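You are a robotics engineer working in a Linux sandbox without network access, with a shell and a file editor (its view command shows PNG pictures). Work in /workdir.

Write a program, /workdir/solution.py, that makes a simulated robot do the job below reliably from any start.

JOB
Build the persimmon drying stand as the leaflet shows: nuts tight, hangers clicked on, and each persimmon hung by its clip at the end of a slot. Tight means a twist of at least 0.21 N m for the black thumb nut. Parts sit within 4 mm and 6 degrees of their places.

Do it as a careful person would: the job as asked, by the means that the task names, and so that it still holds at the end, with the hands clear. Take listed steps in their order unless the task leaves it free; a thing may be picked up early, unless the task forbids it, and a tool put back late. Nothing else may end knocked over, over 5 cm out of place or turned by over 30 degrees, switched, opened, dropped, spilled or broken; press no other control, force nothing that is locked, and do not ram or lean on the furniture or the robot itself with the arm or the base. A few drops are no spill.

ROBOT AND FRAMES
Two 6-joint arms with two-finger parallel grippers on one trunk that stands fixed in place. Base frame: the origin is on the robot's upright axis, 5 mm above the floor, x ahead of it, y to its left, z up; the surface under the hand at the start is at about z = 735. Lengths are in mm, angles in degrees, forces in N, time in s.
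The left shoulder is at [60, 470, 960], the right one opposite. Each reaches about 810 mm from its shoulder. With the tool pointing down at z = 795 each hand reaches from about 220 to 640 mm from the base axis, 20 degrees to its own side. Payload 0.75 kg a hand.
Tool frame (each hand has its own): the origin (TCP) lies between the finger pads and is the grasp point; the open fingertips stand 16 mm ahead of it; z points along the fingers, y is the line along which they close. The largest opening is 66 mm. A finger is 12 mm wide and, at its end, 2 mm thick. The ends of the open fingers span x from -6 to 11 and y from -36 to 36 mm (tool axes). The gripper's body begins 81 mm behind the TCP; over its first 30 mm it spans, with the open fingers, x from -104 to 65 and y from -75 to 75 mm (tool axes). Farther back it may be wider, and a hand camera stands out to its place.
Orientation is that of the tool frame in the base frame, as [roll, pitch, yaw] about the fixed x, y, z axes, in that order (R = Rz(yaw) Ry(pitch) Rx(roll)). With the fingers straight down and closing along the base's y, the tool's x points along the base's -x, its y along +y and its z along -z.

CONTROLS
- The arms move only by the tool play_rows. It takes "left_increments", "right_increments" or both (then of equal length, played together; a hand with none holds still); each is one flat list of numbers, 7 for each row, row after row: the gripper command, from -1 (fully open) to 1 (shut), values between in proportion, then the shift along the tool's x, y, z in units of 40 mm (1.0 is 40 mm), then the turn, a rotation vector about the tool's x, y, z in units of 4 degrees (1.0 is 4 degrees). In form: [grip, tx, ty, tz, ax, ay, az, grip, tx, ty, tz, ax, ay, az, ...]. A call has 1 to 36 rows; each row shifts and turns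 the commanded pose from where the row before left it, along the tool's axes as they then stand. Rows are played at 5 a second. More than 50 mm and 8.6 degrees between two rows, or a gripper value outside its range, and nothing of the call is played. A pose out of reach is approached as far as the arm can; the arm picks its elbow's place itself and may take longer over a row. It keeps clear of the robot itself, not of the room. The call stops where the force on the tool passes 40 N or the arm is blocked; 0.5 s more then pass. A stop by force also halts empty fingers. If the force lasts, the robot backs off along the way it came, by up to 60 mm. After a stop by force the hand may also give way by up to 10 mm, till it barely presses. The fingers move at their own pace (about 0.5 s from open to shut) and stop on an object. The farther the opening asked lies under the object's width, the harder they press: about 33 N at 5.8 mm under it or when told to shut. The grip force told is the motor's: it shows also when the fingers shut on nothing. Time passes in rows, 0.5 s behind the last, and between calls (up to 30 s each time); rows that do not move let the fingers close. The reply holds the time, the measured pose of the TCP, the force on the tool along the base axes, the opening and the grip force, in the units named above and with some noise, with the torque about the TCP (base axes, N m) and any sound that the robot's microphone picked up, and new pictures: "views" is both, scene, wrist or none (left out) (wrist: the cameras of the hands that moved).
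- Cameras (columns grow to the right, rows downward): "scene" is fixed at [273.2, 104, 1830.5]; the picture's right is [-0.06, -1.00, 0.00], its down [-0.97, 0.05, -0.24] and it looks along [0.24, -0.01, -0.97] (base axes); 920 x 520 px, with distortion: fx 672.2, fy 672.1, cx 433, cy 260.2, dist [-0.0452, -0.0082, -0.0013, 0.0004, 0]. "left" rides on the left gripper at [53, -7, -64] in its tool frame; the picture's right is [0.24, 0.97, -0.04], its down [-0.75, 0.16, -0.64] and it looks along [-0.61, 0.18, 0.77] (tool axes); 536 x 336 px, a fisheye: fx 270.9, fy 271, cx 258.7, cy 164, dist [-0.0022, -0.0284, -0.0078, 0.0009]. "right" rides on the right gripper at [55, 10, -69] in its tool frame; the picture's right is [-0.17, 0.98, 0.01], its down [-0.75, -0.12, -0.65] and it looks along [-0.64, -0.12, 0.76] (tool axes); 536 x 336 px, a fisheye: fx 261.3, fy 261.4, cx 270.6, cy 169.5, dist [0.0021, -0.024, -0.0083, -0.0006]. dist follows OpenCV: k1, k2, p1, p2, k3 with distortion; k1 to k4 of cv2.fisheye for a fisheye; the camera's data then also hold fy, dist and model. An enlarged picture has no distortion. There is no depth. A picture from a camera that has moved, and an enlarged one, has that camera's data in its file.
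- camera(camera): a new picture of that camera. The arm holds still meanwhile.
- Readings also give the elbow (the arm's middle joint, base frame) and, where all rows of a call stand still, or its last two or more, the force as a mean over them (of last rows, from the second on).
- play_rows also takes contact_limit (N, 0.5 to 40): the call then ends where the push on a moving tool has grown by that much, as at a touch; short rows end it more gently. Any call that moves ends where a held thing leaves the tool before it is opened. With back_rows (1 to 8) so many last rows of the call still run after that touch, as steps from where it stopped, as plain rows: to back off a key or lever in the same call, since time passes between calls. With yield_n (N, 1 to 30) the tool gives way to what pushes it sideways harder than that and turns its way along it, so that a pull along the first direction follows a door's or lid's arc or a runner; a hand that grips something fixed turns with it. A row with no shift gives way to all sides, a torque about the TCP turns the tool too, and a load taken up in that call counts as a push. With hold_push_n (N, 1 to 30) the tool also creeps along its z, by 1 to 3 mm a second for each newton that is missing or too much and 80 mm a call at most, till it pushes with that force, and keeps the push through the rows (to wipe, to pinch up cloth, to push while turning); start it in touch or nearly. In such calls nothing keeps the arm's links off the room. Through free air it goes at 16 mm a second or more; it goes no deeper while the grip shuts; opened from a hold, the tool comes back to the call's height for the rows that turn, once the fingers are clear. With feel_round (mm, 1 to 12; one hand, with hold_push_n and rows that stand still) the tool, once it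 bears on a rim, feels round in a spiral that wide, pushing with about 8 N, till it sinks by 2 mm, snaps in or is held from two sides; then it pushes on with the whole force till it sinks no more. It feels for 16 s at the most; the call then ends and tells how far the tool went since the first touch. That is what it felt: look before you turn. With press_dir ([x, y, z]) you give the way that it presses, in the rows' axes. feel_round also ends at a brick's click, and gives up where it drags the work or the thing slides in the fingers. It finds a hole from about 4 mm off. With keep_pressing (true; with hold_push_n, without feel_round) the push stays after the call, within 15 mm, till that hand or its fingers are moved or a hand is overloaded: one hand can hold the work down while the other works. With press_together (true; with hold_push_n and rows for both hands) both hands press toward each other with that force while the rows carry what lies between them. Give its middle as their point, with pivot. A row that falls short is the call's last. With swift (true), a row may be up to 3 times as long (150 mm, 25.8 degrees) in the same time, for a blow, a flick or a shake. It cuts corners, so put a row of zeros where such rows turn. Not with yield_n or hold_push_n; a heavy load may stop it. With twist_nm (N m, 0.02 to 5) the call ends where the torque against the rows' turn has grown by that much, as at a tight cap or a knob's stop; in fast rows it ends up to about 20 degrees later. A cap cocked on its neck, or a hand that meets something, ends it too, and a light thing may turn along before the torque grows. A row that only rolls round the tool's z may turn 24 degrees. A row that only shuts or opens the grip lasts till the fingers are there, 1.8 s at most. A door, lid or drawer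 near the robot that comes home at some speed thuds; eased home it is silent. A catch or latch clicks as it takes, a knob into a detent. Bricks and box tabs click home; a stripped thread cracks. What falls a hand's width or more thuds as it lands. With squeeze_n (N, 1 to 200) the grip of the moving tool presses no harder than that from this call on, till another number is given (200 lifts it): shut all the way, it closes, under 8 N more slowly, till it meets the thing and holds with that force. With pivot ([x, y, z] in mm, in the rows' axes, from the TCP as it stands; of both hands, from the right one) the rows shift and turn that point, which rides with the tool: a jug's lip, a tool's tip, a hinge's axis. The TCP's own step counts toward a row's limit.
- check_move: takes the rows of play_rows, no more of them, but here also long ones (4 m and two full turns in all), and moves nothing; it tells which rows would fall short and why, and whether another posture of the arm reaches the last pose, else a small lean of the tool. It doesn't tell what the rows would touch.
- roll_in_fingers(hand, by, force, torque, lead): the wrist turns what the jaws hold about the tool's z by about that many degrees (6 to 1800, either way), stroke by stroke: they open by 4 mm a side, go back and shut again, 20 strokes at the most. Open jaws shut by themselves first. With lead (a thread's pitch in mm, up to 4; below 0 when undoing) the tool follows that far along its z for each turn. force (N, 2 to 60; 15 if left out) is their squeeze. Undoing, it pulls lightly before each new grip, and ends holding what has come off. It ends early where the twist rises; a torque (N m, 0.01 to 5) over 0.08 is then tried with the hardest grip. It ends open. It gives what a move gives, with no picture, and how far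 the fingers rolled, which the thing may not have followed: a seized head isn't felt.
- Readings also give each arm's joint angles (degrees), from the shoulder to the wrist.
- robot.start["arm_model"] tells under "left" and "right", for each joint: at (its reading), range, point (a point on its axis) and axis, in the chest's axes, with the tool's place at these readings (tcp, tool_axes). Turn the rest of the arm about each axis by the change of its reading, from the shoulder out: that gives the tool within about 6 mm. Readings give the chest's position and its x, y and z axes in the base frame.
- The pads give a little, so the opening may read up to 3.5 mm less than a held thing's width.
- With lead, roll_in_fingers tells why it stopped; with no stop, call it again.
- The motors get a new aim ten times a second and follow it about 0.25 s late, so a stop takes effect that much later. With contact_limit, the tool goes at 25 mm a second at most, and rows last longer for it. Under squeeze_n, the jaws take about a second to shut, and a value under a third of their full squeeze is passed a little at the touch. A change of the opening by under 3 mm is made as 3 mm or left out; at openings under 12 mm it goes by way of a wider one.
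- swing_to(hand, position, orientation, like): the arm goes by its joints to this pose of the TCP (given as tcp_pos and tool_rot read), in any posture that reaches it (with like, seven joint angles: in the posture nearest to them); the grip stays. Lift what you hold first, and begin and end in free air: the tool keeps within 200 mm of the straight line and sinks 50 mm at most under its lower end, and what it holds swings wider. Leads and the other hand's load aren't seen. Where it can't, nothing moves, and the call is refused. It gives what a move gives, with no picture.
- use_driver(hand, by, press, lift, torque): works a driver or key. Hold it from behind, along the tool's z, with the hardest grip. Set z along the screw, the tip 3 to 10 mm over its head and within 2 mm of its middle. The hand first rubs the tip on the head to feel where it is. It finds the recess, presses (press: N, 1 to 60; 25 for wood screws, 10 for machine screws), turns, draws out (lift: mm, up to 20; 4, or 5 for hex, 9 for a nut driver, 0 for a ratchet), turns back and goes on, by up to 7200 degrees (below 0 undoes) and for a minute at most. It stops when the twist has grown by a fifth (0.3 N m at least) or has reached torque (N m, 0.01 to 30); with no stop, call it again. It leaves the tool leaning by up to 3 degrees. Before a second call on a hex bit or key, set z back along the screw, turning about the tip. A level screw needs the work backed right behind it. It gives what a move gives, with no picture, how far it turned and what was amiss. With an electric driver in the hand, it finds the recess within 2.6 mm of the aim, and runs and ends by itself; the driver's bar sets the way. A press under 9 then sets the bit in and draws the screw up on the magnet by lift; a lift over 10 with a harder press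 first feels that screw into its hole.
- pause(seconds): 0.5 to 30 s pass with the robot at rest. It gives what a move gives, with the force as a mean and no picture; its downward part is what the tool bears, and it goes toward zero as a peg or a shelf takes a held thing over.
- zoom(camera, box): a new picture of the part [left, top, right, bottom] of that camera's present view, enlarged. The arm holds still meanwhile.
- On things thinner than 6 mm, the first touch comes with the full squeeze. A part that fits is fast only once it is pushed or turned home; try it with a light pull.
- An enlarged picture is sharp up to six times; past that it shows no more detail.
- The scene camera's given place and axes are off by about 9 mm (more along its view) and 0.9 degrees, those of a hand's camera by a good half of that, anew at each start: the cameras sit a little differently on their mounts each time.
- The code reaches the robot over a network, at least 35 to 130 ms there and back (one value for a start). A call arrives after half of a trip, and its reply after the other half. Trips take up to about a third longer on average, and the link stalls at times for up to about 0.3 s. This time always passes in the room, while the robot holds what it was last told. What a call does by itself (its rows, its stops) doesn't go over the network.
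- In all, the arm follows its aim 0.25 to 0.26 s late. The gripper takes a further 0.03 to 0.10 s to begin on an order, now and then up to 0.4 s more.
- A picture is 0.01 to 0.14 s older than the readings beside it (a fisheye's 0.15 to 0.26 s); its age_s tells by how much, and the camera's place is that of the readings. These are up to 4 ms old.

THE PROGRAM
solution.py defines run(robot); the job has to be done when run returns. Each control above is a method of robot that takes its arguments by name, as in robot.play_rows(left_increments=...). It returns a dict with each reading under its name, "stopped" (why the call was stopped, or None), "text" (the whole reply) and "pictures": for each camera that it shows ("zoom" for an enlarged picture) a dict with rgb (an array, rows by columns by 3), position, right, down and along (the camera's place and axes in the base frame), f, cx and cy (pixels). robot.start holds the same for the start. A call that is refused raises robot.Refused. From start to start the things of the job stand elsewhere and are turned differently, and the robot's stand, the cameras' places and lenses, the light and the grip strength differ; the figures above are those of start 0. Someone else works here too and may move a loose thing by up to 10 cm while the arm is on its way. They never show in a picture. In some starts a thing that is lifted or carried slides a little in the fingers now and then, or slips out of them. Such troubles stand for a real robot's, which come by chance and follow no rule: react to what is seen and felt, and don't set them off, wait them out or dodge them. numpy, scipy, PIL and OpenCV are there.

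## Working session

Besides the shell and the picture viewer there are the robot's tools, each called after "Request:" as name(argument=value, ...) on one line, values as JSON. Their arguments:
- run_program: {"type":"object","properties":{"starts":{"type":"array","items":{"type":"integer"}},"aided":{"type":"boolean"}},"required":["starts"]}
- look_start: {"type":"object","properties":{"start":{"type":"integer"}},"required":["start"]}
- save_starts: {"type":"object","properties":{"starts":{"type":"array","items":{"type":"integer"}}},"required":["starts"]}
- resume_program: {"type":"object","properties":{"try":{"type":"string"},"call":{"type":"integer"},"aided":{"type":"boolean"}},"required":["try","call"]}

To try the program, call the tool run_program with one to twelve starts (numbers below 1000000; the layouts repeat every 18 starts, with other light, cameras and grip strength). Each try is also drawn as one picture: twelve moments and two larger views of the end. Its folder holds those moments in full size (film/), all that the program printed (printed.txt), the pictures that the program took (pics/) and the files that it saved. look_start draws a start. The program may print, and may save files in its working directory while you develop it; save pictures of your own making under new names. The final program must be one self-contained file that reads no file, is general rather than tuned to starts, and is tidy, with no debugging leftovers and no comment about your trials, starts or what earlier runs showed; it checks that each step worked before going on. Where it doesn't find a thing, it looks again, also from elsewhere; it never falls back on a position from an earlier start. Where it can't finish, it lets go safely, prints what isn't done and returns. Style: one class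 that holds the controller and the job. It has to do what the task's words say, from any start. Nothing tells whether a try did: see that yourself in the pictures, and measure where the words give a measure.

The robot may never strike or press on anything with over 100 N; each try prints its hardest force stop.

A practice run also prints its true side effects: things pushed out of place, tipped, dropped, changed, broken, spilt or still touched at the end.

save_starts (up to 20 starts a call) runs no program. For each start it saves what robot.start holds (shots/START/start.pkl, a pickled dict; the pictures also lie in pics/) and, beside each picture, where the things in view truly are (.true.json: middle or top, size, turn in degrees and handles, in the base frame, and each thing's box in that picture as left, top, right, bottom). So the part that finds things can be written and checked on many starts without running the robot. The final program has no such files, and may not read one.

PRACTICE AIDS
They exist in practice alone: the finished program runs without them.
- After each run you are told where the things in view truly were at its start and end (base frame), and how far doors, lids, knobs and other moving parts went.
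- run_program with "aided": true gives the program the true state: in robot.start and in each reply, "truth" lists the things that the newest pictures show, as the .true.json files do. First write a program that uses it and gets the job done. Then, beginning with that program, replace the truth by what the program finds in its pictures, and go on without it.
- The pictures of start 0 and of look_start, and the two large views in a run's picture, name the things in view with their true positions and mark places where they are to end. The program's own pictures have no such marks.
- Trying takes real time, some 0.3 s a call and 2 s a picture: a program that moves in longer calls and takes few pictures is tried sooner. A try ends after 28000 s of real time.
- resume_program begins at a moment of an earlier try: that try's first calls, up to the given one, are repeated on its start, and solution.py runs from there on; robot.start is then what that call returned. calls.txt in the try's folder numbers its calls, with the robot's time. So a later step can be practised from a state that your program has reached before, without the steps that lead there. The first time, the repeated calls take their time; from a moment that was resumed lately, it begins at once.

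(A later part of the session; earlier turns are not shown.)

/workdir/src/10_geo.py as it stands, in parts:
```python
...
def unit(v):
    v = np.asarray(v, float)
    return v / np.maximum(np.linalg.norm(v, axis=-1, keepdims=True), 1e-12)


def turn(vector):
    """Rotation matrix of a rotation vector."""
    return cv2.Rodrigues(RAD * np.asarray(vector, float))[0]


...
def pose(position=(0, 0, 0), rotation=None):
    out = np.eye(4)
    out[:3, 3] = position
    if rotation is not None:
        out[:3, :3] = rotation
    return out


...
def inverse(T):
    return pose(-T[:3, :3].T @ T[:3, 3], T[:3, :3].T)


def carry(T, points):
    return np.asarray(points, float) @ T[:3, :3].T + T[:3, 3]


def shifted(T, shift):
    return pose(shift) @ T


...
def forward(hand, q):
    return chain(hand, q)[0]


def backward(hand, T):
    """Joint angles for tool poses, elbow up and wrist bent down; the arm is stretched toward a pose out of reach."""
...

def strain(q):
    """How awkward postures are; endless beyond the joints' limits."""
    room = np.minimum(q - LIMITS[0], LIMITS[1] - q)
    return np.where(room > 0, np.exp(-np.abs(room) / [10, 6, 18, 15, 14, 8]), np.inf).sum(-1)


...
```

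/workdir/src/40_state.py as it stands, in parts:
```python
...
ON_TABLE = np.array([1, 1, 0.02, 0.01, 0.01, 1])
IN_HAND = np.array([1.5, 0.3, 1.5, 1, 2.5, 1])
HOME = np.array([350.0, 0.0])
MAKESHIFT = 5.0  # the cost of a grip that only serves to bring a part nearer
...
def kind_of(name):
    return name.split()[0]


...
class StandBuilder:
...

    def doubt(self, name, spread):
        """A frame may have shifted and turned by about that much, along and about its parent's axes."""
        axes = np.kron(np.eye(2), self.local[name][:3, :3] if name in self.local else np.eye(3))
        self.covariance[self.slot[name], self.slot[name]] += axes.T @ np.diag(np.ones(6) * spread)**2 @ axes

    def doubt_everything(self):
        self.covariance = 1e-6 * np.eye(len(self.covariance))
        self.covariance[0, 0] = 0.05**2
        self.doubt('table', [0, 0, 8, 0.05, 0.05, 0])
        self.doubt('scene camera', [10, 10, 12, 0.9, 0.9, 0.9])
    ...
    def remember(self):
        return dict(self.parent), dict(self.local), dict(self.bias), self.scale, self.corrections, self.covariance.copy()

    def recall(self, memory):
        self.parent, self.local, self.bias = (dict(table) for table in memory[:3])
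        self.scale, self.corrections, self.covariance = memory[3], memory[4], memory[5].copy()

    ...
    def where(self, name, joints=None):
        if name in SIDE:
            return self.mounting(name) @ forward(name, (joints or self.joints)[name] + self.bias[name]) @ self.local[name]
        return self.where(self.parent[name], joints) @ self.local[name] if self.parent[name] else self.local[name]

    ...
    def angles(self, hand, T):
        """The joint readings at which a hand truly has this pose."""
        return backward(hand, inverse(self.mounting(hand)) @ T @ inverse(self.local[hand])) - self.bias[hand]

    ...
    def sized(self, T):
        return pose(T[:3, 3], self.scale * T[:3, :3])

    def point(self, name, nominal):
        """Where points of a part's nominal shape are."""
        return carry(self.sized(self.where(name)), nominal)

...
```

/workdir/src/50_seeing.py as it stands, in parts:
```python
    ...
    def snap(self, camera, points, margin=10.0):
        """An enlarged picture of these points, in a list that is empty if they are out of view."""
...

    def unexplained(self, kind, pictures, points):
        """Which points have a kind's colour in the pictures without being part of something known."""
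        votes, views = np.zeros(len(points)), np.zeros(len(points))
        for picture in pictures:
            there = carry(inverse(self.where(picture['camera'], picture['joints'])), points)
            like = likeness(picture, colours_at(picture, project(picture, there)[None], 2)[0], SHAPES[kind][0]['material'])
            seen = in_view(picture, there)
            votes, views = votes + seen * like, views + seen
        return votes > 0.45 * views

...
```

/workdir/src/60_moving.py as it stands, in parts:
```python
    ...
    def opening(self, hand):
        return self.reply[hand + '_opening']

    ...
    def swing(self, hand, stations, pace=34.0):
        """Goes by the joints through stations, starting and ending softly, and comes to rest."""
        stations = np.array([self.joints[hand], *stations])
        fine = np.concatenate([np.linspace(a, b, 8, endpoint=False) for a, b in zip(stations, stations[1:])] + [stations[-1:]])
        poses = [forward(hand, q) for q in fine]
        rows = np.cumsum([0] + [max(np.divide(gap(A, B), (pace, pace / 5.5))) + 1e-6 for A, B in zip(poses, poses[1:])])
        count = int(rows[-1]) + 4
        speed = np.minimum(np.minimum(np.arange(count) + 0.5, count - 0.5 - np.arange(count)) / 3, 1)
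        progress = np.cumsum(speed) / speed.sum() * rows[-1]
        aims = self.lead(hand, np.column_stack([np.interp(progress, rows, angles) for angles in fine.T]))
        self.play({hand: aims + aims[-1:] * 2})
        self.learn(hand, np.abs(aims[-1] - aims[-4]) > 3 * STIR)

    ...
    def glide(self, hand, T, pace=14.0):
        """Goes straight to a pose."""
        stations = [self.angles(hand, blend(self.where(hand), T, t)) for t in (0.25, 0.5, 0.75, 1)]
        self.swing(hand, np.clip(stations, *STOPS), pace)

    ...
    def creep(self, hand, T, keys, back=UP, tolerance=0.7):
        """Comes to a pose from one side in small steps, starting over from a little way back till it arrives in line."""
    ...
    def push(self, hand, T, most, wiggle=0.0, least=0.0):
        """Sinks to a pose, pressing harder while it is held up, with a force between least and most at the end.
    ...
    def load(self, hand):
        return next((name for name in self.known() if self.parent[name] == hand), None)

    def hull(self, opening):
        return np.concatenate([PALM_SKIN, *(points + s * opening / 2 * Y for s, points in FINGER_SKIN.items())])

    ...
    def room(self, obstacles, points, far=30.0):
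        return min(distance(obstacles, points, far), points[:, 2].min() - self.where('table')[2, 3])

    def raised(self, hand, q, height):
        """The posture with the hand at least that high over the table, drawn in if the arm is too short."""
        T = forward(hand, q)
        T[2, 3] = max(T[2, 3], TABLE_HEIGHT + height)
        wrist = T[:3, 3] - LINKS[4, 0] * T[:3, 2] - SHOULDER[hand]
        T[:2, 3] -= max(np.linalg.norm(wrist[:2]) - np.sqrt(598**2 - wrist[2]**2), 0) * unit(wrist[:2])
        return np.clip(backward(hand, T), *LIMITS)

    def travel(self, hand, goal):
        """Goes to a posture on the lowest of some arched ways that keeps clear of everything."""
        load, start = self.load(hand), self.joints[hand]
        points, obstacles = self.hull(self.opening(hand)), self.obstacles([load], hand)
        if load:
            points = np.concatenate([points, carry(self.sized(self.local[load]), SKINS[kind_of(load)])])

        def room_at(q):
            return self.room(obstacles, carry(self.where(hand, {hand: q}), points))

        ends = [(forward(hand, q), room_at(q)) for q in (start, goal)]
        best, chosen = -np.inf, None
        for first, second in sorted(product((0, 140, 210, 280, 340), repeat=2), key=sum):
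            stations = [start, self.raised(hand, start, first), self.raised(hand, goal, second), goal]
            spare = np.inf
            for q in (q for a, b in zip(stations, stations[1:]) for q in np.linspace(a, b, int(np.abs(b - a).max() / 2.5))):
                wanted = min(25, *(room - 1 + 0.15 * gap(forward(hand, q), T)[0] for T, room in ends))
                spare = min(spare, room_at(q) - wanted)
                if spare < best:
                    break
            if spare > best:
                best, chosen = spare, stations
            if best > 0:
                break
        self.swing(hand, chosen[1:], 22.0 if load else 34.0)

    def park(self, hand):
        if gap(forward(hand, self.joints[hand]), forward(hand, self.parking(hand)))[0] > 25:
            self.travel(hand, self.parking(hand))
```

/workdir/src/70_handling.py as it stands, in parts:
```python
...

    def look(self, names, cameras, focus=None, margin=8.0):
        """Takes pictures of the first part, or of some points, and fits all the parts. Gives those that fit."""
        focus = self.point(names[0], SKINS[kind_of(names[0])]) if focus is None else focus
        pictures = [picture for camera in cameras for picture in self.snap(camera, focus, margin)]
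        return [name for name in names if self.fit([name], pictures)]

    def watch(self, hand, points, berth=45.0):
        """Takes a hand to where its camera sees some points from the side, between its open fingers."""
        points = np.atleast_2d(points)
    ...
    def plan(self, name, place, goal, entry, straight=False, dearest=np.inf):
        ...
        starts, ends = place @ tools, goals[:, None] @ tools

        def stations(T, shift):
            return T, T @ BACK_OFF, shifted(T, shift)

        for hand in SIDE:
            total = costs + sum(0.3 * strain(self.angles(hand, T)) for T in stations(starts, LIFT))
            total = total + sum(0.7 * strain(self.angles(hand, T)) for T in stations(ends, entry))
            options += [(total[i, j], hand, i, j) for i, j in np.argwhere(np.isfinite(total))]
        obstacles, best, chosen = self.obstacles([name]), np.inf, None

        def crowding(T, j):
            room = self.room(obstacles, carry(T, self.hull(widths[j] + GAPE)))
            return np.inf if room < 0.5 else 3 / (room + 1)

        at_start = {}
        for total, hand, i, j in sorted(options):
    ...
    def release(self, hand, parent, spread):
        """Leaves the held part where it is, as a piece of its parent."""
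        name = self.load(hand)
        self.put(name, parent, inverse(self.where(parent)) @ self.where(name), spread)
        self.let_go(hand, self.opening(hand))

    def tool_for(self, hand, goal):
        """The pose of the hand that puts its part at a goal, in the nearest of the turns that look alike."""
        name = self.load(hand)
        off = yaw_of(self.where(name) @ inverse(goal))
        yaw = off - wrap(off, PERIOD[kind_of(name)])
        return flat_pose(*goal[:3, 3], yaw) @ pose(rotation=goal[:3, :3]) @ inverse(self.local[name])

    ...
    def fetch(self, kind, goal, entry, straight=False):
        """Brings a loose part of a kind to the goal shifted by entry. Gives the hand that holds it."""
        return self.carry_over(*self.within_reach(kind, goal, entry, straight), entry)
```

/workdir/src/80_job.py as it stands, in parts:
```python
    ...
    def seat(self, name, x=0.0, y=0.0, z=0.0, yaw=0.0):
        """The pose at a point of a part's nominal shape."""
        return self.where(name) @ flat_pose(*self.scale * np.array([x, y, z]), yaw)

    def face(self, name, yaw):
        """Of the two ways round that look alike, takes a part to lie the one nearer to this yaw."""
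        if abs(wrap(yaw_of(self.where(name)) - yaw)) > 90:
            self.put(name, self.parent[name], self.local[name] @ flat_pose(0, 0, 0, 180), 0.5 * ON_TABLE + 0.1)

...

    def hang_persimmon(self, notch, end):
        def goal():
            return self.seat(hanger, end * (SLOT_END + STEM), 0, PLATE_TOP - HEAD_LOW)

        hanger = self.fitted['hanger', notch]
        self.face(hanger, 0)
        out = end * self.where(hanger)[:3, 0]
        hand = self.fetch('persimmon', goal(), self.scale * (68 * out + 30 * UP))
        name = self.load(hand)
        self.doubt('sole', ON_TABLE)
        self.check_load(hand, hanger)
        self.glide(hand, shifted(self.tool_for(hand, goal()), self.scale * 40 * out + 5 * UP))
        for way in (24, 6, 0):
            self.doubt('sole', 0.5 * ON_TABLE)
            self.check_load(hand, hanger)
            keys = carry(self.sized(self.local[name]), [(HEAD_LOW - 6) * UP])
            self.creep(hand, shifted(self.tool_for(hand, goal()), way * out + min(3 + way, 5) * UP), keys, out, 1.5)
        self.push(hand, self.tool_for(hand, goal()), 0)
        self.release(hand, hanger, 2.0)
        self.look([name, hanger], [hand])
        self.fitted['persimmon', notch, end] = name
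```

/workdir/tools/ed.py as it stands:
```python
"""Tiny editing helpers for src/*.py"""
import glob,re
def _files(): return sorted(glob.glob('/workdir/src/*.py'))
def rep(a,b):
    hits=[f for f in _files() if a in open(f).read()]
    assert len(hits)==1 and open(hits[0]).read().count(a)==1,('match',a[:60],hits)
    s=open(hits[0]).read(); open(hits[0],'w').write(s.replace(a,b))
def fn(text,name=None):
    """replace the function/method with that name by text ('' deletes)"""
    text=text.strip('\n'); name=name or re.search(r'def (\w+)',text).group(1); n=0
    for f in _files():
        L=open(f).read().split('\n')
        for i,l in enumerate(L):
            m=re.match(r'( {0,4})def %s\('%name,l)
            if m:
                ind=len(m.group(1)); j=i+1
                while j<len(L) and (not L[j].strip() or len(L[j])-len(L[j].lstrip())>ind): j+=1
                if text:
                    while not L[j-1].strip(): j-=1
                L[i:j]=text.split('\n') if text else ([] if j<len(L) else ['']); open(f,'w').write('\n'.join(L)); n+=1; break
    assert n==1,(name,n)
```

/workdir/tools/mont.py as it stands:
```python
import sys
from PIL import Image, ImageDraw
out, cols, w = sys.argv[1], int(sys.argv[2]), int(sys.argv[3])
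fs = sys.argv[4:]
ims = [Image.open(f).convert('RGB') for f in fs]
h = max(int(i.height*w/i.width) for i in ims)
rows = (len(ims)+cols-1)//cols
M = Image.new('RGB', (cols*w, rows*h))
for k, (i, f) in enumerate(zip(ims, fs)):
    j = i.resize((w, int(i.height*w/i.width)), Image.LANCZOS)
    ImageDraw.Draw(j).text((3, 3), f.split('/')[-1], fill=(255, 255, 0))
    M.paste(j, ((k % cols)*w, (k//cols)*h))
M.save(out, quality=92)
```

Request:
resume_program(try="029_start0", call=762, aided=true)

```text
start 0: the program ran to its end; ended at 1231 s after 14 calls; force stops 0; side effects: ps fruit is still touched; picture: runs/030_start0/film.png
truly, at the start (base frame, mm): drying stand sole middle [538.0, 56.0, 749.0], turned -84.0 degrees; notched beam middle [398.0, 50.0, 747.0], turned -79.0 degrees; stand post middle [573.0, -191.0, 823.0], turned 97.0 degrees; stand post middle [639.0, -182.0, 823.0], turned -85.0 degrees; peeled persimmon middle [311.0, 169.0, 775.0], turned -62.0 degrees; peeled persimmon middle [465.0, 280.0, 775.0], turned -94.0 degrees; peeled persimmon middle [555.0, 303.0, 775.0], turned -99.0 degrees; peeled persimmon middle [331.0, 339.0, 775.0], turned -117.0 degrees; peeled persimmon middle [441.0, 408.0, 775.0], turned -70.0 degrees; peeled persimmon middle [609.0, 424.0, 775.0], turned -100.0 degrees; black thumb nut middle [454.0, -174.0, 744.0], turned -118.0 degrees; black thumb nut middle [499.0, -218.0, 744.0], turned -41.0 degrees; green fruit hanger middle [366.0, -255.0, 753.0], turned 0.0 degrees; green fruit hanger middle [557.0, -324.0, 753.0], turned 21.0 degrees; green fruit hanger middle [666.0, -331.0, 753.0], turned -20.0 degrees
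truly, at the end (base frame, mm): drying stand sole middle [354.0, 9.0, 749.0], turned -91.0 degrees; notched beam middle [354.0, 9.0, 885.0], turned -91.0 degrees; stand post middle [352.0, -133.0, 823.0], turned -92.0 degrees; stand post middle [356.0, 152.0, 823.0], turned -2.0 degrees; peeled persimmon middle [484.0, -72.0, 896.0], turned 17.0 degrees; peeled persimmon middle [465.0, 280.0, 775.0], turned -94.0 degrees; peeled persimmon middle [555.0, 303.0, 775.0], turned -99.0 degrees; peeled persimmon middle [331.0, 339.0, 775.0], turned -117.0 degrees; peeled persimmon middle [441.0, 408.0, 775.0], turned -70.0 degrees; peeled persimmon middle [609.0, 424.0, 775.0], turned -100.0 degrees; black thumb nut middle [355.0, 152.0, 905.0], turned -179.0 degrees; black thumb nut middle [351.0, -133.0, 905.0], turned -162.0 degrees; green fruit hanger middle [353.0, -67.0, 893.0], turned -91.0 degrees; green fruit hanger middle [354.0, 9.0, 893.0], turned 89.0 degrees; green fruit hanger middle [355.0, 85.0, 893.0], turned 89.0 degrees; post block middle [605.0, -187.0, 749.0], turned -83.0 degrees
```

```bash
cd /workdir; wc runs/030_start0/log.txt; cut -c1-200 runs/030_start0/log.txt | head -70
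```

```text
  27  304 1811 runs/030_start0/log.txt
[   1  1183] PICK persimmon 2 left lean 40 w 15.76
[   4  1190]     r [148.6 -257.4 1034.2] lag [0.12 -0.80 -0.49 -0.03 0.61 0.07] F [4 6 2] o 42.1 
[   5  1191]     l [178.2 42.8 938.8] lag [-0.02 0.17 -1.30 0.58 0.36 -0.48] F [1 10 -2] o 32.1 
[   9  1197]     l [309.9 269.1 858.3] lag [0.04 -0.26 0.47 -0.40 -0.70 0.03] F [2 -1 4] o 32.1 
persimmon 2@158l:0.85 [  10  1197] look persimmon 2 d[0.4 -0.1 0.7]0.1 e[5.7 -1.0 2.0 0.0 0.1]
[  11  1200]     l [283.5 256.4 824.6] lag [-0.22 -0.19 0.23 -0.69 -0.51 -0.22] F [3 -1 4] o 32.1 
[  11  1201]     l [280.3 254.1 822.1] lag [-0.31 -0.12 0.19 -0.60 -0.59 -0.40] F [2 -1 3] o 32.1 
[  12  1202]     l [279.9 253.3 821.2] lag [-0.29 -0.22 0.33 -0.59 -0.72 -0.51] F [2 0 3] o 32.1 
[  12  1202] settle 2 [-3.9 -3.0 -3.6] [-0.3 0.1 -0.2] 0.23
[  14  1204]     l [278.8 253.1 820.7] lag [-0.24 -0.23 0.13 -0.44 -0.60 -0.47] F [4 0 4] o 14.3 
[  16  1207]     l [280.3 253.4 856.3] lag [-0.13 -2.08 -0.64 -0.29 -0.01 -0.51] F [-2 -0 -6] o 14.3 
persimmon 2@159l:0.68 [  17  1207] look persimmon 2 d[-0.9 0.0 1.4]1.1 e[5.5 -1.1 -0.0 0.0 1.3]
[  17  1207] held 14.3 [-0.3 -0.8 1.4] [-0.3 -1.1 -0.4]
[  42  1231]     l [466.7 -62.2 938.2] lag [0.09 -2.55 -1.22 0.09 0.05 -0.10] F [10 -18 -1] o 14.3 
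persimmon 2@160l:0.00 hanger 1@160l:0.00 [  42  1231] look
[  42  1231] Traceback (most recent call last):
  File "solution.py", line 6, in steps
    B.trace=B.tracepush=(e,k)==(1,-1); B.hang_persimmon(k,e); B.ck(f'fruit{k}{e}')
                                       ~~~~~~~~~~~~~~~~^^^^^
  File "core.py", line 1401, in hang_persimmon
    self.check_load(hand, hanger)
    ~~~~~~~~~~~~~~~^^^^^^^^^^^^^^
  File "core.py", line 1120, in check_load
    raise RuntimeError(f'the {name} has slipped')
RuntimeError: the persimmon 2 has slipped

[  42  1231] CK end 776
```

```bash
cd /workdir; ls runs/030_start0/film | tail -5; python3 - <<'EOF'
import sys; sys.path.insert(0,'dev')
from drive import *
d=pickle.load(open('runs/030_start0/ck_end.pkl','rb'))
print(d['reply']['text']); print(d['joints'],d['aim'])
EOF
python3 tools/mont.py tmp/a.jpg 2 700 runs/030_start0/ov_159.jpg runs/030_start0/ov_160.jpg $(ls runs/030_start0/film/* | tail -2)
```

```text
07_981s.png
08_1034s.png
09_1091s.png
10_1220s.png
11_1231s.png
clock: 1231.0
left_tcp_pos: [468.4, -56.7, 935.0]
left_tool_rot: [-176.4, -38.4, -33.4]
left_force: [9.9, -17.9, -1.2]
left_mean force: [10.92, -16.72, -1.14]
left_wrist_torque: [0.23, 0.23, 0.11]
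left_opening: 14.3
left_grip_force: 7.1
left_joint angles: [57.6, 46.1, 0.0, 50.4, -23.6, 51.2, -145.0]
left_elbow: [198.0, 252.9, 1125.2]
right_tcp_pos: [150.4, -259.1, 1029.4]
right_tool_rot: [-179.9, 0.5, -114.9]
right_force: [4.1, 5.9, 1.3]
right_mean force: [3.31, 5.78, 1.53]
right_wrist_torque: [0.23, -0.01, 0.03]
right_opening: 42.1
right_grip_force: 0.1
right_joint angles: [66.9, -24.6, 0.0, 120.1, -0.1, 84.1, 1.8]
right_elbow: [32.0, -535.0, 1257.9]
left joints allow a turn about the tool's z of: [30.0, -320.0]
chest position: [-0.0, 0.1, 960.0]
chest axes: [[1.0, 0.0, 0.0], [0.0, 1.0, 0.0], [0.0, 0.0, 1.0]]
{'left': array([-57.56,  46.11,  50.33,  23.46,  51.37, 145.12]), 'right': array([ 66.9 , -24.66, 120.09,  -0.12,  84.08,   1.81])} {'left': array([-57.47,  43.57,  49.11,  23.55,  51.42, 145.02]), 'right': array([ 67.04, -25.52, 119.63,  -0.15,  84.6 ,   1.99])}
```

View /workdir/tmp/a.jpg

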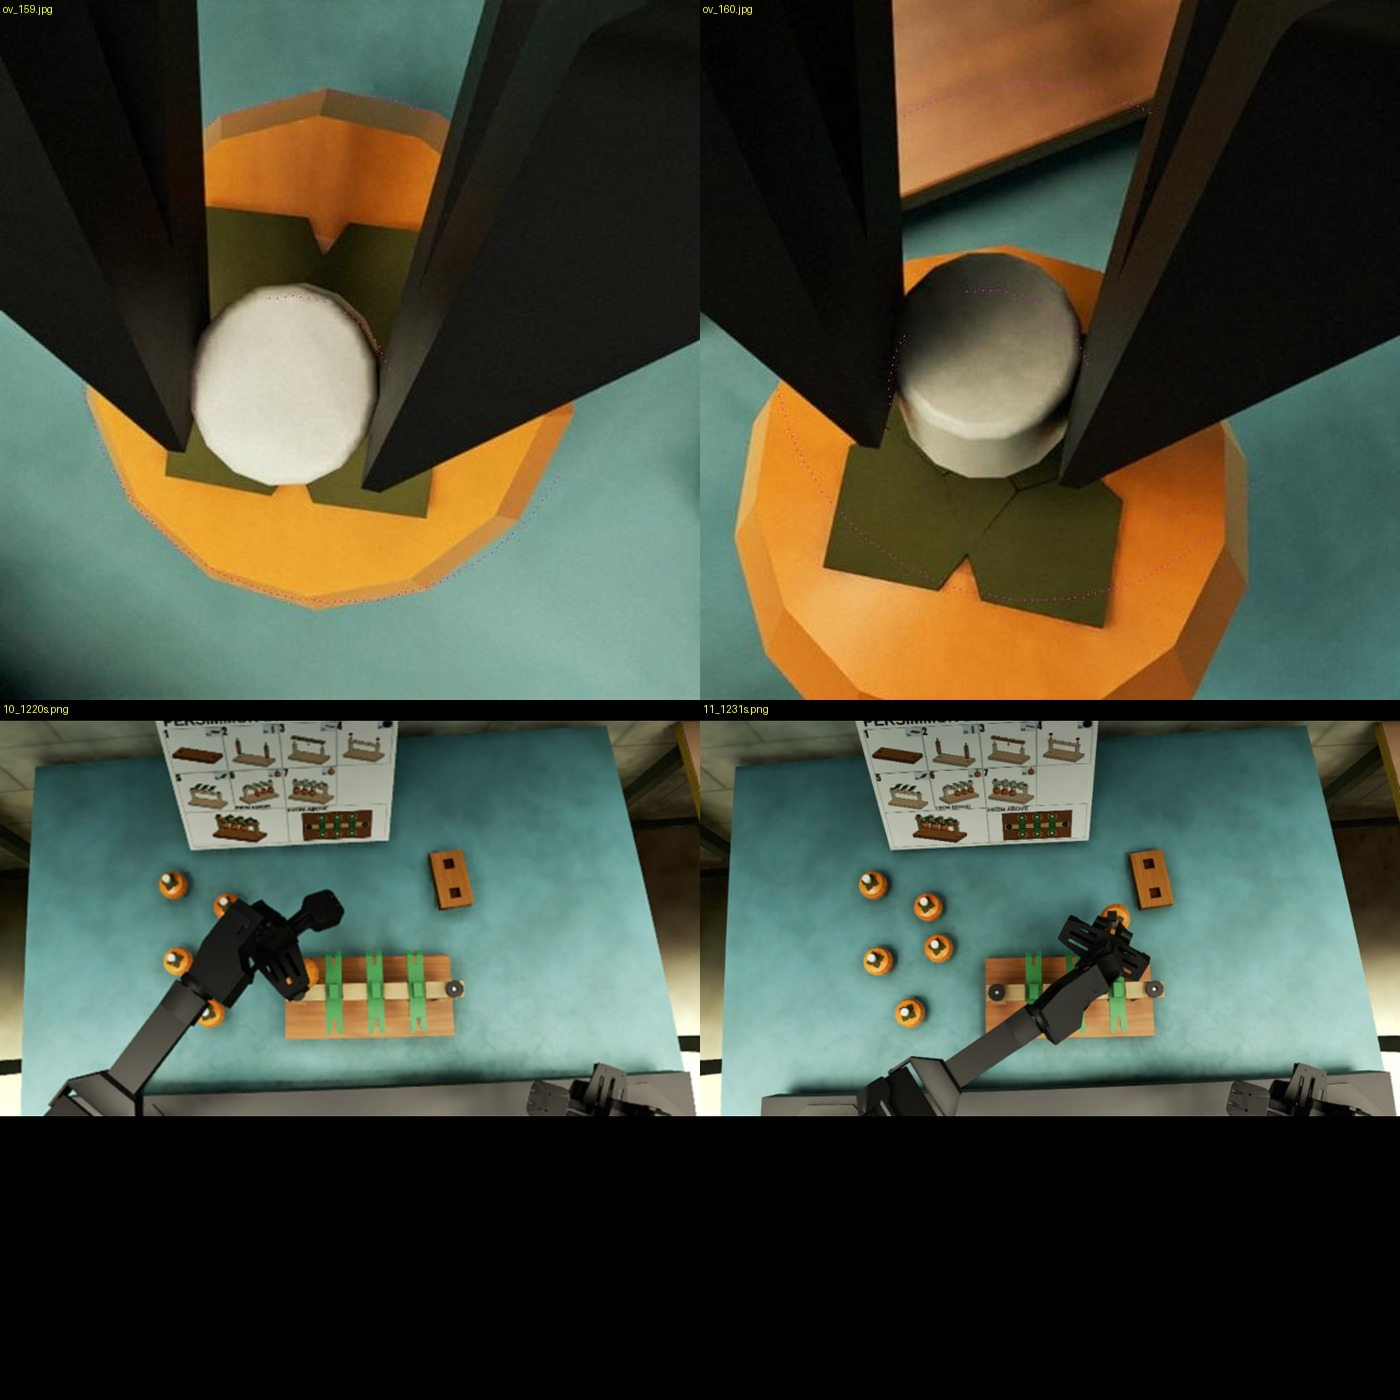

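```bash
cd /workdir; python3 - <<'EOF'
import sys; sys.path.insert(0,'tools')
from ed import *
fn('''
    def doubt(self, name, spread):
        """A frame may have shifted and turned by about that much, in its parent's axes; a held part turns at the pads."""
        T = self.local.get(name, np.eye(4))
        effect = np.kron(np.eye(2), T[:3, :3].T)
        if name in self.parts and self.parent[name] in SIDE:
            effect[:3, 3:] = RAD * np.cross(carry(inverse(T), PAD), T[:3, :3]).T
        self.covariance[self.slot[name], self.slot[name]] += effect @ np.diag(np.ones(6) * spread)**2 @ effect.T
''')
fn('''
    def travel(self, hand, goal):
        """Goes to a posture on the lowest of some arched ways that keeps clear of everything, with its load level."""
        load, start = self.load(hand), self.joints[hand]
        points, obstacles = self.hull(self.opening(hand)), self.obstacles([load], hand)
        if load:
            points = np.concatenate([points, carry(self.sized(self.local[load]), SKINS[kind_of(load)])])

        def room_at(q):
            return self.room(obstacles, carry(self.where(hand, {hand: q}), points))

        ends = [(forward(hand, q), room_at(q)) for q in (start, goal)]
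        best, chosen = -np.inf, None
        for first, second in sorted(product((0, 140, 210, 280, 340), repeat=2), key=sum):
            stations = [start, self.raised(hand, start, first), self.raised(hand, goal, second), goal]
            way = [q for a, b in zip(stations, stations[1:]) for q in np.linspace(a, b, 2 + int(np.abs(b - a).max() / 2.5))[1:]]
            if load:
                way = [levelled(hand, q, up) for q, up in zip(way, np.linspace(*(T[2, :3] for T, _ in ends), len(way)))]
            spare = np.inf
            for q in way:
                wanted = min(25, *(room - 1 + 0.15 * gap(forward(hand, q), T)[0] for T, room in ends))
                spare = min(spare, room_at(q) - wanted)
                if spare < best:
                    break
            if spare > best:
                best, chosen = spare, way
            if best > 0:
                break
        self.swing(hand, chosen, 26.0 if load else 36.0)
''')
rep('''def strain(q):''','''def levelled(hand, q, up):
    """A posture near by, with the wrist in the same place, in which this direction of the tool points up."""
    T = forward(hand, q)
    axis = np.cross(up, T[2, :3])
    R = turn(np.degrees(np.arctan2(np.linalg.norm(axis), up @ T[2, :3])) * unit(axis))
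    return np.clip(backward(hand, T @ pose(LINKS[4, 0] * (R[:, 2] - UP), R)), *STOPS)


def strain(q):''')
rep('''        fine = np.concatenate([np.linspace(a, b, 8, endpoint=False) for a, b in zip(stations, stations[1:])] + [stations[-1:]])''',
'''        fine = np.concatenate([stations[:1]] + [np.linspace(a, b, 2 + int(np.abs(b - a).max() / 4))[1:]
                                                for a, b in zip(stations, stations[1:])])''')
rep('''            options += [(total[i, j], hand, i, j)''','''            roll = self.angles(hand, ends)[..., 5] - self.angles(hand, starts)[..., 5]
            total += (roll / (150 if kind == 'persimmon' else 300))**4
            options += [(total[i, j], hand, i, j)''')
rep('''    def unexplained(self''','''    def follow(self, name, pictures, jolt):
        """Fits a part that most likely is where it was, but may have been jolted. Gives how well, or 0."""
        memory = self.remember()
        still = self.fit([name], pictures)
        kept = self.remember()
        self.recall(memory)
        self.doubt(name, jolt)
        moved = self.fit([name], pictures, least=max(still + 0.05, 0.55))
        if not moved:
            self.recall(kept)
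        return moved or still

    def unexplained(self''')
fn('''
    def look(self, names, cameras, focus=None, margin=8.0):
        """Takes pictures of the first part, or of some points, and fits all the parts. Gives those that fit."""
        focus = self.point(names[0], SKINS[kind_of(names[0])]) if focus is None else focus
        pictures = [picture for camera in cameras for picture in self.snap(camera, focus, margin)]
        return [name for name in names
                if (self.follow(name, pictures, SLIP) if self.parent[name] in SIDE else self.fit([name], pictures))]
''')
rep("IN_HAND = np.array([1.5, 0.3, 1.5, 1, 2.5, 1])\n","IN_HAND = np.array([0.7, 0.2, 0.7, 0.5, 1.2, 0.5])\nSLIP = np.array([4, 0.3, 4, 1.5, 10, 1.5])\n")
fn('''
    def hang_persimmon(self, notch, end):
        def goal():
            return self.seat(hanger, end * (SLOT_END + STEM), 0, PLATE_TOP - HEAD_LOW)

        hanger = self.fitted['hanger', notch]
        self.face(hanger, 0)
        out = end * self.where(hanger)[:3, 0]
        hand = self.fetch('persimmon', goal(), self.scale * (68 * out + 30 * UP))
        name = self.load(hand)
        self.watch(OTHER[hand], self.point(hanger, [(end * x, 0, PLATE_TOP) for x in (SLOT_END, HANGER_END)]), 90.0)
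        for way in (40, 24, 6, 0):
            self.doubt('sole', 0.5 * ON_TABLE)
            self.doubt(name, IN_HAND)
            focus = np.vstack([self.point(name, SKINS['persimmon']), self.point(hanger, (0, 0, PLATE_TOP))])
            self.look([name, hanger], SIDE, focus, 15)
            keys = carry(self.sized(self.local[name]), [(HEAD_LOW - 6) * UP])
            T = shifted(self.tool_for(hand, goal()), way * out + min(3 + way, 5) * UP)
            if way == 40:
                self.glide(hand, T)
            else:
                self.creep(hand, T, keys, out, 1.5)
        self.push(hand, self.tool_for(hand, goal()), 0)
        self.release(hand, hanger, 2.0)
        self.look([name, hanger], SIDE)
        self.fitted['persimmon', notch, end] = name
''')
EOF
python3 -c "import solution"
```

```text
(no output)
```

Request:
resume_program(try="029_start0", call=762, aided=true)

```text
start 0: the program ran to its end; ended at 1590 s after 299 calls; force stops 0; side effects: none; picture: runs/031_start0/film.png
truly, at the start (base frame, mm): drying stand sole middle [538.0, 56.0, 749.0], turned -84.0 degrees; notched beam middle [398.0, 50.0, 747.0], turned -79.0 degrees; stand post middle [573.0, -191.0, 823.0], turned 97.0 degrees; stand post middle [639.0, -182.0, 823.0], turned -85.0 degrees; peeled persimmon middle [311.0, 169.0, 775.0], turned -62.0 degrees; peeled persimmon middle [465.0, 280.0, 775.0], turned -94.0 degrees; peeled persimmon middle [555.0, 303.0, 775.0], turned -99.0 degrees; peeled persimmon middle [331.0, 339.0, 775.0], turned -117.0 degrees; peeled persimmon middle [441.0, 408.0, 775.0], turned -70.0 degrees; peeled persimmon middle [609.0, 424.0, 775.0], turned -100.0 degrees; black thumb nut middle [454.0, -174.0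, 744.0], turned -118.0 degrees; black thumb nut middle [499.0, -218.0, 744.0], turned -41.0 degrees; green fruit hanger middle [366.0, -255.0, 753.0], turned 0.0 degrees; green fruit hanger middle [557.0, -324.0, 753.0], turned 21.0 degrees; green fruit hanger middle [666.0, -331.0, 753.0], turned -20.0 degrees
truly, at the end (base frame, mm): drying stand sole middle [354.0, 9.0, 749.0], turned -91.0 degrees; notched beam middle [354.0, 9.0, 885.0], turned -91.0 degrees; stand post middle [352.0, -133.0, 823.0], turned -92.0 degrees; stand post middle [356.0, 151.0, 823.0], turned -2.0 degrees; peeled persimmon middle [405.0, -68.0, 868.0], turned -30.0 degrees; peeled persimmon middle [407.0, 7.0, 868.0], turned -66.0 degrees; peeled persimmon middle [302.0, -67.0, 868.0], turned -113.0 degrees; peeled persimmon middle [408.0, 84.0, 868.0], turned 146.0 degrees; peeled persimmon middle [301.0, 10.0, 868.0], turned -86.0 degrees; peeled persimmon middle [303.0, 86.0, 868.0], turned -174.0 degrees; black thumb nut middle [356.0, 151.0, 905.0], turned -179.0 degrees; black thumb nut middle [352.0, -133.0, 905.0], turned -162.0 degrees; green fruit hanger middle [353.0, -67.0, 893.0], turned -91.0 degrees; green fruit hanger middle [354.0, 9.0, 893.0], turned 89.0 degrees; green fruit hanger middle [355.0, 85.0, 893.0], turned 89.0 degrees
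```

```bash
cd /workdir; wc runs/031_start0/log.txt; cut -c1-200 runs/031_start0/log.txt | head -56; grep 'CK\|REPLY' runs/031_start0/log.txt; tail -12 runs/031_start0/log.txt | cut -c1-200
```

```text
  131  2294 13100 runs/031_start0/log.txt
[   1  1183] PICK persimmon 2 left lean 40 w 15.76
[   4  1190]     r [148.2 -257.0 1034.2] lag [0.17 -0.91 -0.41 -0.24 0.54 0.34] F [3 6 1] o 42.1 
[   5  1191]     l [177.9 43.0 939.1] lag [0.01 0.22 -1.33 0.59 0.33 -0.48] F [1 9 -2] o 32.1 
[   8  1197]     l [309.0 269.0 857.9] lag [0.12 -0.22 0.30 -0.40 -0.59 -0.05] F [3 -1 3] o 32.1 
persimmon 2@158l:0.85 [   9  1197] look persimmon 2 d[0.2 -0.1 0.7]0.2 e[5.5 -1.1 1.9 0.0 0.1]
[  10  1200]     l [284.0 255.5 825.1] lag [-0.18 -0.24 0.46 -0.64 -0.66 0.18] F [3 -0 3] o 32.1 
[  11  1201]     l [279.8 254.1 821.9] lag [-0.05 -0.20 0.53 -0.92 -0.80 0.16] F [2 -0 2] o 32.1 
[  11  1202]     l [278.7 253.5 820.1] lag [0.16 -0.27 0.33 -0.77 -0.57 -0.14] F [2 -2 3] o 32.1 
[  11  1202]     l [281.1 252.1 821.1] lag [0.17 -0.27 -0.67 -0.57 0.02 -0.21] F [-7 3 1] o 32.1 
[  12  1203]     l [278.0 253.8 820.4] lag [0.14 -0.30 0.20 -0.09 0.01 -0.32] F [2 -2 2] o 32.1 
[  12  1204]     l [281.1 253.1 821.4] lag [0.11 -0.27 -0.67 -0.22 0.02 -0.39] F [-7 2 2] o 32.1 
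[  13  1205]     l [278.8 254.4 820.7] lag [-0.18 -0.22 0.21 -0.28 0.04 -0.48] F [2 -1 2] o 32.1 
[  13  1206]     l [280.4 253.4 821.5] lag [-0.23 -0.32 -0.58 -0.37 -0.23 -0.54] F [-5 3 1] o 32.1 
[  13  1206]     l [279.3 253.2 821.3] lag [-0.14 -0.28 0.48 -0.44 -0.67 -0.48] F [2 -0 3] o 32.1 
[  13  1206] settle 8 [-4.7 -2.1 -4.1] [0.1 0.2 -0.3] 0.32
[  15  1209]     l [278.6 253.0 820.5] lag [-0.07 -0.32 0.32 -0.34 -0.48 -0.41] F [-1 -0 2] o 14.3 
[  17  1212]     l [279.0 253.6 855.2] lag [-0.06 -2.04 -0.72 -0.23 0.23 -0.50] F [-0 0 -7] o 14.3 
persimmon 2@159l:0.67 persimmon 2@159l:0.00 [  18  1212] look persimmon 2 d[-0.8 -0.1 0.7]0.9 e[4.5 -0.7 -0.4 0.0 1.2]
[  18  1212] held 14.3 [-0.2 -0.7 0.5] [-0.1 -1.0 -0.2]
[  31  1223]     l [473.9 -58.6 945.6] lag [-0.07 -2.61 0.31 0.14 -0.98 -0.42] F [10 -11 0] o 14.3 
[  33  1225]     r [147.9 -257.5 1034.6] lag [0.12 -0.76 -0.46 -0.13 0.55 0.18] F [4 7 1] o 65.9 
[  36  1229]     r [447.2 -248.2 958.4] lag [0.07 -0.04 -1.08 0.36 0.04 0.17] F [-8 -2 -1] o 65.9 
persimmon 2@160l,161r:0.63 persimmon 2@160l,161r:0.00 hanger 1@160l,161r:0.79 [  38  1229] look persimmon 2 d[-0.0 0.4 0.0]0.5 e[3.7 -1.6 0.2 0.0 1.3] hanger 1 d[0.0 0.0 0.0]0.1 e[2.2 1.0 0.1 -0.5 0.1
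[  40  1232]     l [439.5 -57.9 911.0] lag [0.07 -3.03 0.00 -0.39 -0.80 0.39] F [11 -10 -3] o 14.3 
persimmon 2@162l,163r:0.56 persimmon 2@162l,163r:0.00 hanger 1@162l,163r:0.55 [  42  1232] look persimmon 2 d[0.2 0.9 0.5]1.0 e[3.0 -1.0 -0.2 0.0 1.3] hanger 1 d[-0.1 -0.1 0.1]0.1 e[2.7 0.1 0.2 -0.6 0
[  43  1233]     l [435.1 -59.8 916.1] lag [-0.00 -2.94 -0.36 0.68 -0.33 -1.02] F [11 -12 -3] o 14.3 
[  43  1234]     l [433.5 -59.7 915.1] lag [-0.04 -3.24 -0.06 0.28 -0.40 -0.59] F [8 -9 -4] o 14.3 
[  44  1235]     l [431.3 -60.5 918.0] lag [-0.02 -3.25 0.14 0.27 -0.48 -0.50] F [10 -12 -3] o 14.3 
[  45  1236]     l [429.0 -58.8 917.1] lag [-0.03 -2.99 -0.30 0.38 -0.48 -0.72] F [12 -12 -2] o 14.3 
[  45  1236] creep 4 [-0.7 -1.0 0.0] 0.7
persimmon 2@164l,165r:0.55 persimmon 2@164l,165r:0.00 hanger 1@164l,165r:0.00 [  47  1236] look persimmon 2 d[0.0 -0.0 -0.1]0.1 e[2.7 -0.8 0.4 0.0 -0.6]
[  48  1237]     l [425.2 -60.8 918.5] lag [0.09 -2.98 -0.07 0.09 -0.54 -0.54] F [10 -12 -2] o 14.3 
[  49  1238]     l [422.3 -59.3 916.9] lag [0.00 -2.91 -0.28 0.22 -0.44 -1.01] F [10 -13 -2] o 14.3 
[  50  1239]     l [419.7 -59.1 916.7] lag [-0.02 -2.74 -0.72 0.20 0.11 -1.02] F [10 -12 -2] o 14.3 
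[  51  1239]     l [416.5 -59.8 916.6] lag [-0.11 -2.98 -0.26 0.33 -0.49 -0.77] F [7 -7 -5] o 14.3 
[  51  1240]     l [412.6 -60.2 917.7] lag [0.06 -2.86 -0.30 -0.01 -0.55 -0.31] F [10 -12 -3] o 14.3 
[  52  1241]     l [412.0 -60.2 918.3] lag [0.07 -2.81 -0.25 -0.40 -0.45 0.18] F [10 -12 -2] o 14.3 
[  53  1242]     l [411.0 -59.7 917.3] lag [0.09 -2.78 -0.26 -0.46 -0.52 0.29] F [10 -11 -3] o 14.3 
[  53  1242] creep 7 [-0.7 -0.0 -0.3] 0.48
persimmon 2@166l,167r:0.51 persimmon 2@166l,167r:0.00 hanger 1@166l,167r:0.52 [  55  1242] look persimmon 2 d[-0.2 0.0 0.2]0.2 e[2.9 -1.3 0.3 0.0 -0.8] hanger 1 d[-0.0 -0.0 0.0]0.0 e[2.7 -0.1 0.3 -0.7
[  56  1243]     l [407.3 -60.7 915.4] lag [0.11 -2.74 -0.53 0.25 -0.22 -0.56] F [10 -12 -3] o 14.3 
[  57  1244]     l [407.4 -59.8 915.0] lag [-0.04 -2.86 -0.40 0.76 -0.25 -1.03] F [10 -12 -3] o 14.3 
[  57  1245]     l [406.0 -59.3 915.0] lag [-0.08 -2.81 -0.53 0.81 -0.28 -0.94] F [9 -9 -3] o 14.3 
[  58  1246]     l [405.2 -59.8 915.4] lag [-0.05 -2.86 -0.34 0.49 -0.53 -0.79] F [9 -10 -2] o 14.3 
[  59  1247]     l [404.9 -60.5 916.2] lag [0.03 -2.85 -0.23 -0.18 -0.46 -0.38] F [11 -11 -3] o 14.3 
[  59  1247] creep 5 [-0.6 0.6 -0.8] 0.2
[  61  1248]     l [404.6 -59.6 914.1] lag [-0.02 -0.03 -0.29 0.09 -0.34 -0.41] F [3 -2 5] o 14.3 
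[  63  1248]     l [405.3 -60.1 913.6] lag [0.03 0.08 -0.24 -0.20 -0.11 -0.09] F [4 -2 6] o 14.3 
[  64  1249]     l [405.3 -60.1 913.6] lag [0.02 0.11 -0.38 -0.03 0.06 -0.25] F [1 1 6] o 14.3 
[  66  1250]     l [405.6 -60.2 913.5] lag [0.02 -0.13 -0.21 0.03 -0.33 -0.24] F [3 -1 5] o 14.3 
[  66  1250] push 4 1.18 [-1.3 0.3 -1.1]
[  68  1251]     l [405.3 -60.3 913.1] lag [0.04 -0.12 -0.35 0.18 -0.12 -0.38] F [2 -2 3] o 30.5 
[  69  1254]     l [393.7 -30.2 953.7] lag [0.26 -2.41 -0.19 0.29 -0.27 -0.41] F [6 -8 -2] o 30.5 
persimmon 2@168l,169r:0.69 hanger 1@168l,169r:0.72 [  71  1254] look persimmon 2 d[-1.3 -0.2 0.2]0.5 e[3.0 -1.6 0.5 0.0 0.3] hanger 1 d[-0.0 0.0 -0.0]0.0 e[1.9 -0.5 0.3 -0.6 0.2]
[  71  1254] CK fruit-11 814
[  72  1254] PICK persimmon 4 left lean 25 w 15.76
[   1  1183] PICK persimmon 2 left lean 40 w 15.76
[  71  1254] CK fruit-11 814
[  72  1254] PICK persimmon 4 left lean 25 w 15.76
[ 134  1315] CK fruit01 866
[ 135  1315] PICK persimmon 3 left lean 15 w 15.76
[ 205  1387] CK fruit11 915
[ 207  1387] PICK persimmon 1 left lean 15 w 15.76
[ 288  1461] CK fruit-1-1 966
[ 290  1461] PICK persimmon 5 left lean 5 w 15.76
[ 366  1534] CK fruit0-1 1019
[ 367  1534] PICK persimmon 6 left lean 5 w 15.76
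[ 425  1590] CK fruit1-1 1061
[ 425  1590] CK end 1061
[ 379  1553] held 14.3 [-3.3 -0.1 2.7] [0.1 0.0 0.1]
persimmon 6@220l,221r:0.61 persimmon 6@220l,221r:0.00 hanger 3@220l,221r:0.79 [ 394  1565] look persimmon 6 d[-0.1 0.2 -0.5]0.6 e[4.8 -0.4 -0.0 0.0 -0.8] hanger 3 d[0.1 0.1 -0.0]0.0 e[5.5 -1.4 0.3 -0.
persimmon 6@222l,223r:0.61 persimmon 6@222l,223r:0.00 hanger 3@222l,223r:0.84 [ 398  1568] look persimmon 6 d[0.3 0.7 -0.5]0.5 e[5.2 -1.1 -0.1 0.0 -0.1] hanger 3 d[-0.0 0.0 0.0]0.0 e[5.2 -1.4 0.3 -0.5
[ 402  1573] creep 5 [0.6 -0.2 -0.5] 0.59
persimmon 6@224l,225r:0.56 persimmon 6@224l,225r:0.00 hanger 3@224l,225r:0.80 [ 404  1573] look persimmon 6 d[0.1 0.2 -0.4]0.1 e[5.2 -0.2 -0.2 0.0 -0.4] hanger 3 d[-0.0 0.0 0.0]0.0 e[5.4 -1.4 0.3 -0.5
[ 409  1580] creep 8 [-0.2 0.2 0.1] 0.42
persimmon 6@226l,227r:0.53 persimmon 6@226l,227r:0.00 hanger 3@226l,227r:0.77 [ 411  1580] look persimmon 6 d[0.1 0.2 -0.3]0.1 e[5.3 -0.9 0.4 0.0 -0.4] hanger 3 d[-0.0 0.0 0.0]0.0 e[5.2 -1.6 0.3 -0.6 
[ 414  1584] creep 3 [0.6 0.4 -0.8] 0.43
[ 419  1586] push 3 0.27 [0.9 0.1 0.0]
persimmon 6@228l,229r:0.71 hanger 3@228l,229r:0.82 [ 425  1590] look persimmon 6 d[-0.5 0.3 1.5]0.6 e[4.7 -1.4 0.5 0.0 0.2] hanger 3 d[-0.0 0.0 0.0]0.0 e[5.0 -1.7 0.3 -0.6 0.1]
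[ 425  1590] CK fruit1-1 1061
[ 425  1590] CK end 1061
```

```bash
cd /workdir; tools/ov 031 4 450 164 165 166 167 226 227 228 229; grep 'held\|creep\|push\|settle' runs/031_start0/log.txt | cut -c14-70 | tr '\n' ';'
```

```text
settle 8 [-4.7 -2.1 -4.1] [0.1 0.2 -0.3] 0.32;held 14.3 [-0.2 -0.7 0.5] [-0.1 -1.0 -0.2];creep 4 [-0.7 -1.0 0.0] 0.7;creep 7 [-0.7 -0.0 -0.3] 0.48;creep 5 [-0.6 0.6 -0.8] 0.2;push 4 1.18 [-1.3 0.3 -1.1];settle 5 [-2.7 -1.9 -5.7] [-0.1 0.6 -0.4] 0.61;held 14.3 [-1.0 0.1 0.8] [1.4 0.1 1.0];creep 6 [-0.3 0.1 -0.5] 0.96;creep 8 [0.2 0.6 -0.4] 0.51;creep 4 [-0.7 -0.0 0.6] 0.37;push 5 -1.05 [-3.4 0.9 1.8];settle 2 [-1.7 2.1 -4.9] [-0.1 -0.5 0.5] 0.08;held 14.3 [-5.5 0.5 3.8] [0.1 2.5 -0.1];creep 6 [-0.4 -0.2 0.5] 0.7;creep 8 [-0.4 -0.2 0.3] 0.53;creep 4 [-0.4 -0.3 0.8] 0.56;push 4 -5.28 [-1.9 -0.0 5.4];settle 2 [-1.5 -0.1 -6.2] [0.1 0.3 -0.4] 0.19;held 14.6 [0.7 -0.2 2.9] [-0.3 -1.2 0.2];creep 7 [-0.5 0.7 -0.9] 0.97;creep 7 [0.3 0.1 -0.7] 0.84;creep 6 [0.5 -0.9 0.9] 0.32;push 4 -2.48 [2.9 -0.0 3.9];settle 8 [-1.3 0.2 -5.2] [1.7 -1.0 1.5] 0.56;held 14.6 [-2.6 0.7 3.8] [1.5 1.5 -0.1];creep 6 [0.5 0.6 -0.8] 0.56;creep 8 [0.3 0.0 0.8] 0.36;creep 3 [0.6 0.2 -0.7] 0.3;push 4 -1.16 [2.4 -1.5 3.6];settle 0 [0.3 -0.3 -0.9] [0.3 -0.3 -0.9] 0.37;held 14.3 [-3.3 -0.1 2.7] [0.1 0.0 0.1];creep 5 [0.6 -0.2 -0.5] 0.59;creep 8 [-0.2 0.2 0.1] 0.42;creep 3 [0.6 0.4 -0.8] 0.43;push 3 0.27 [0.9 0.1 0.0];
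```

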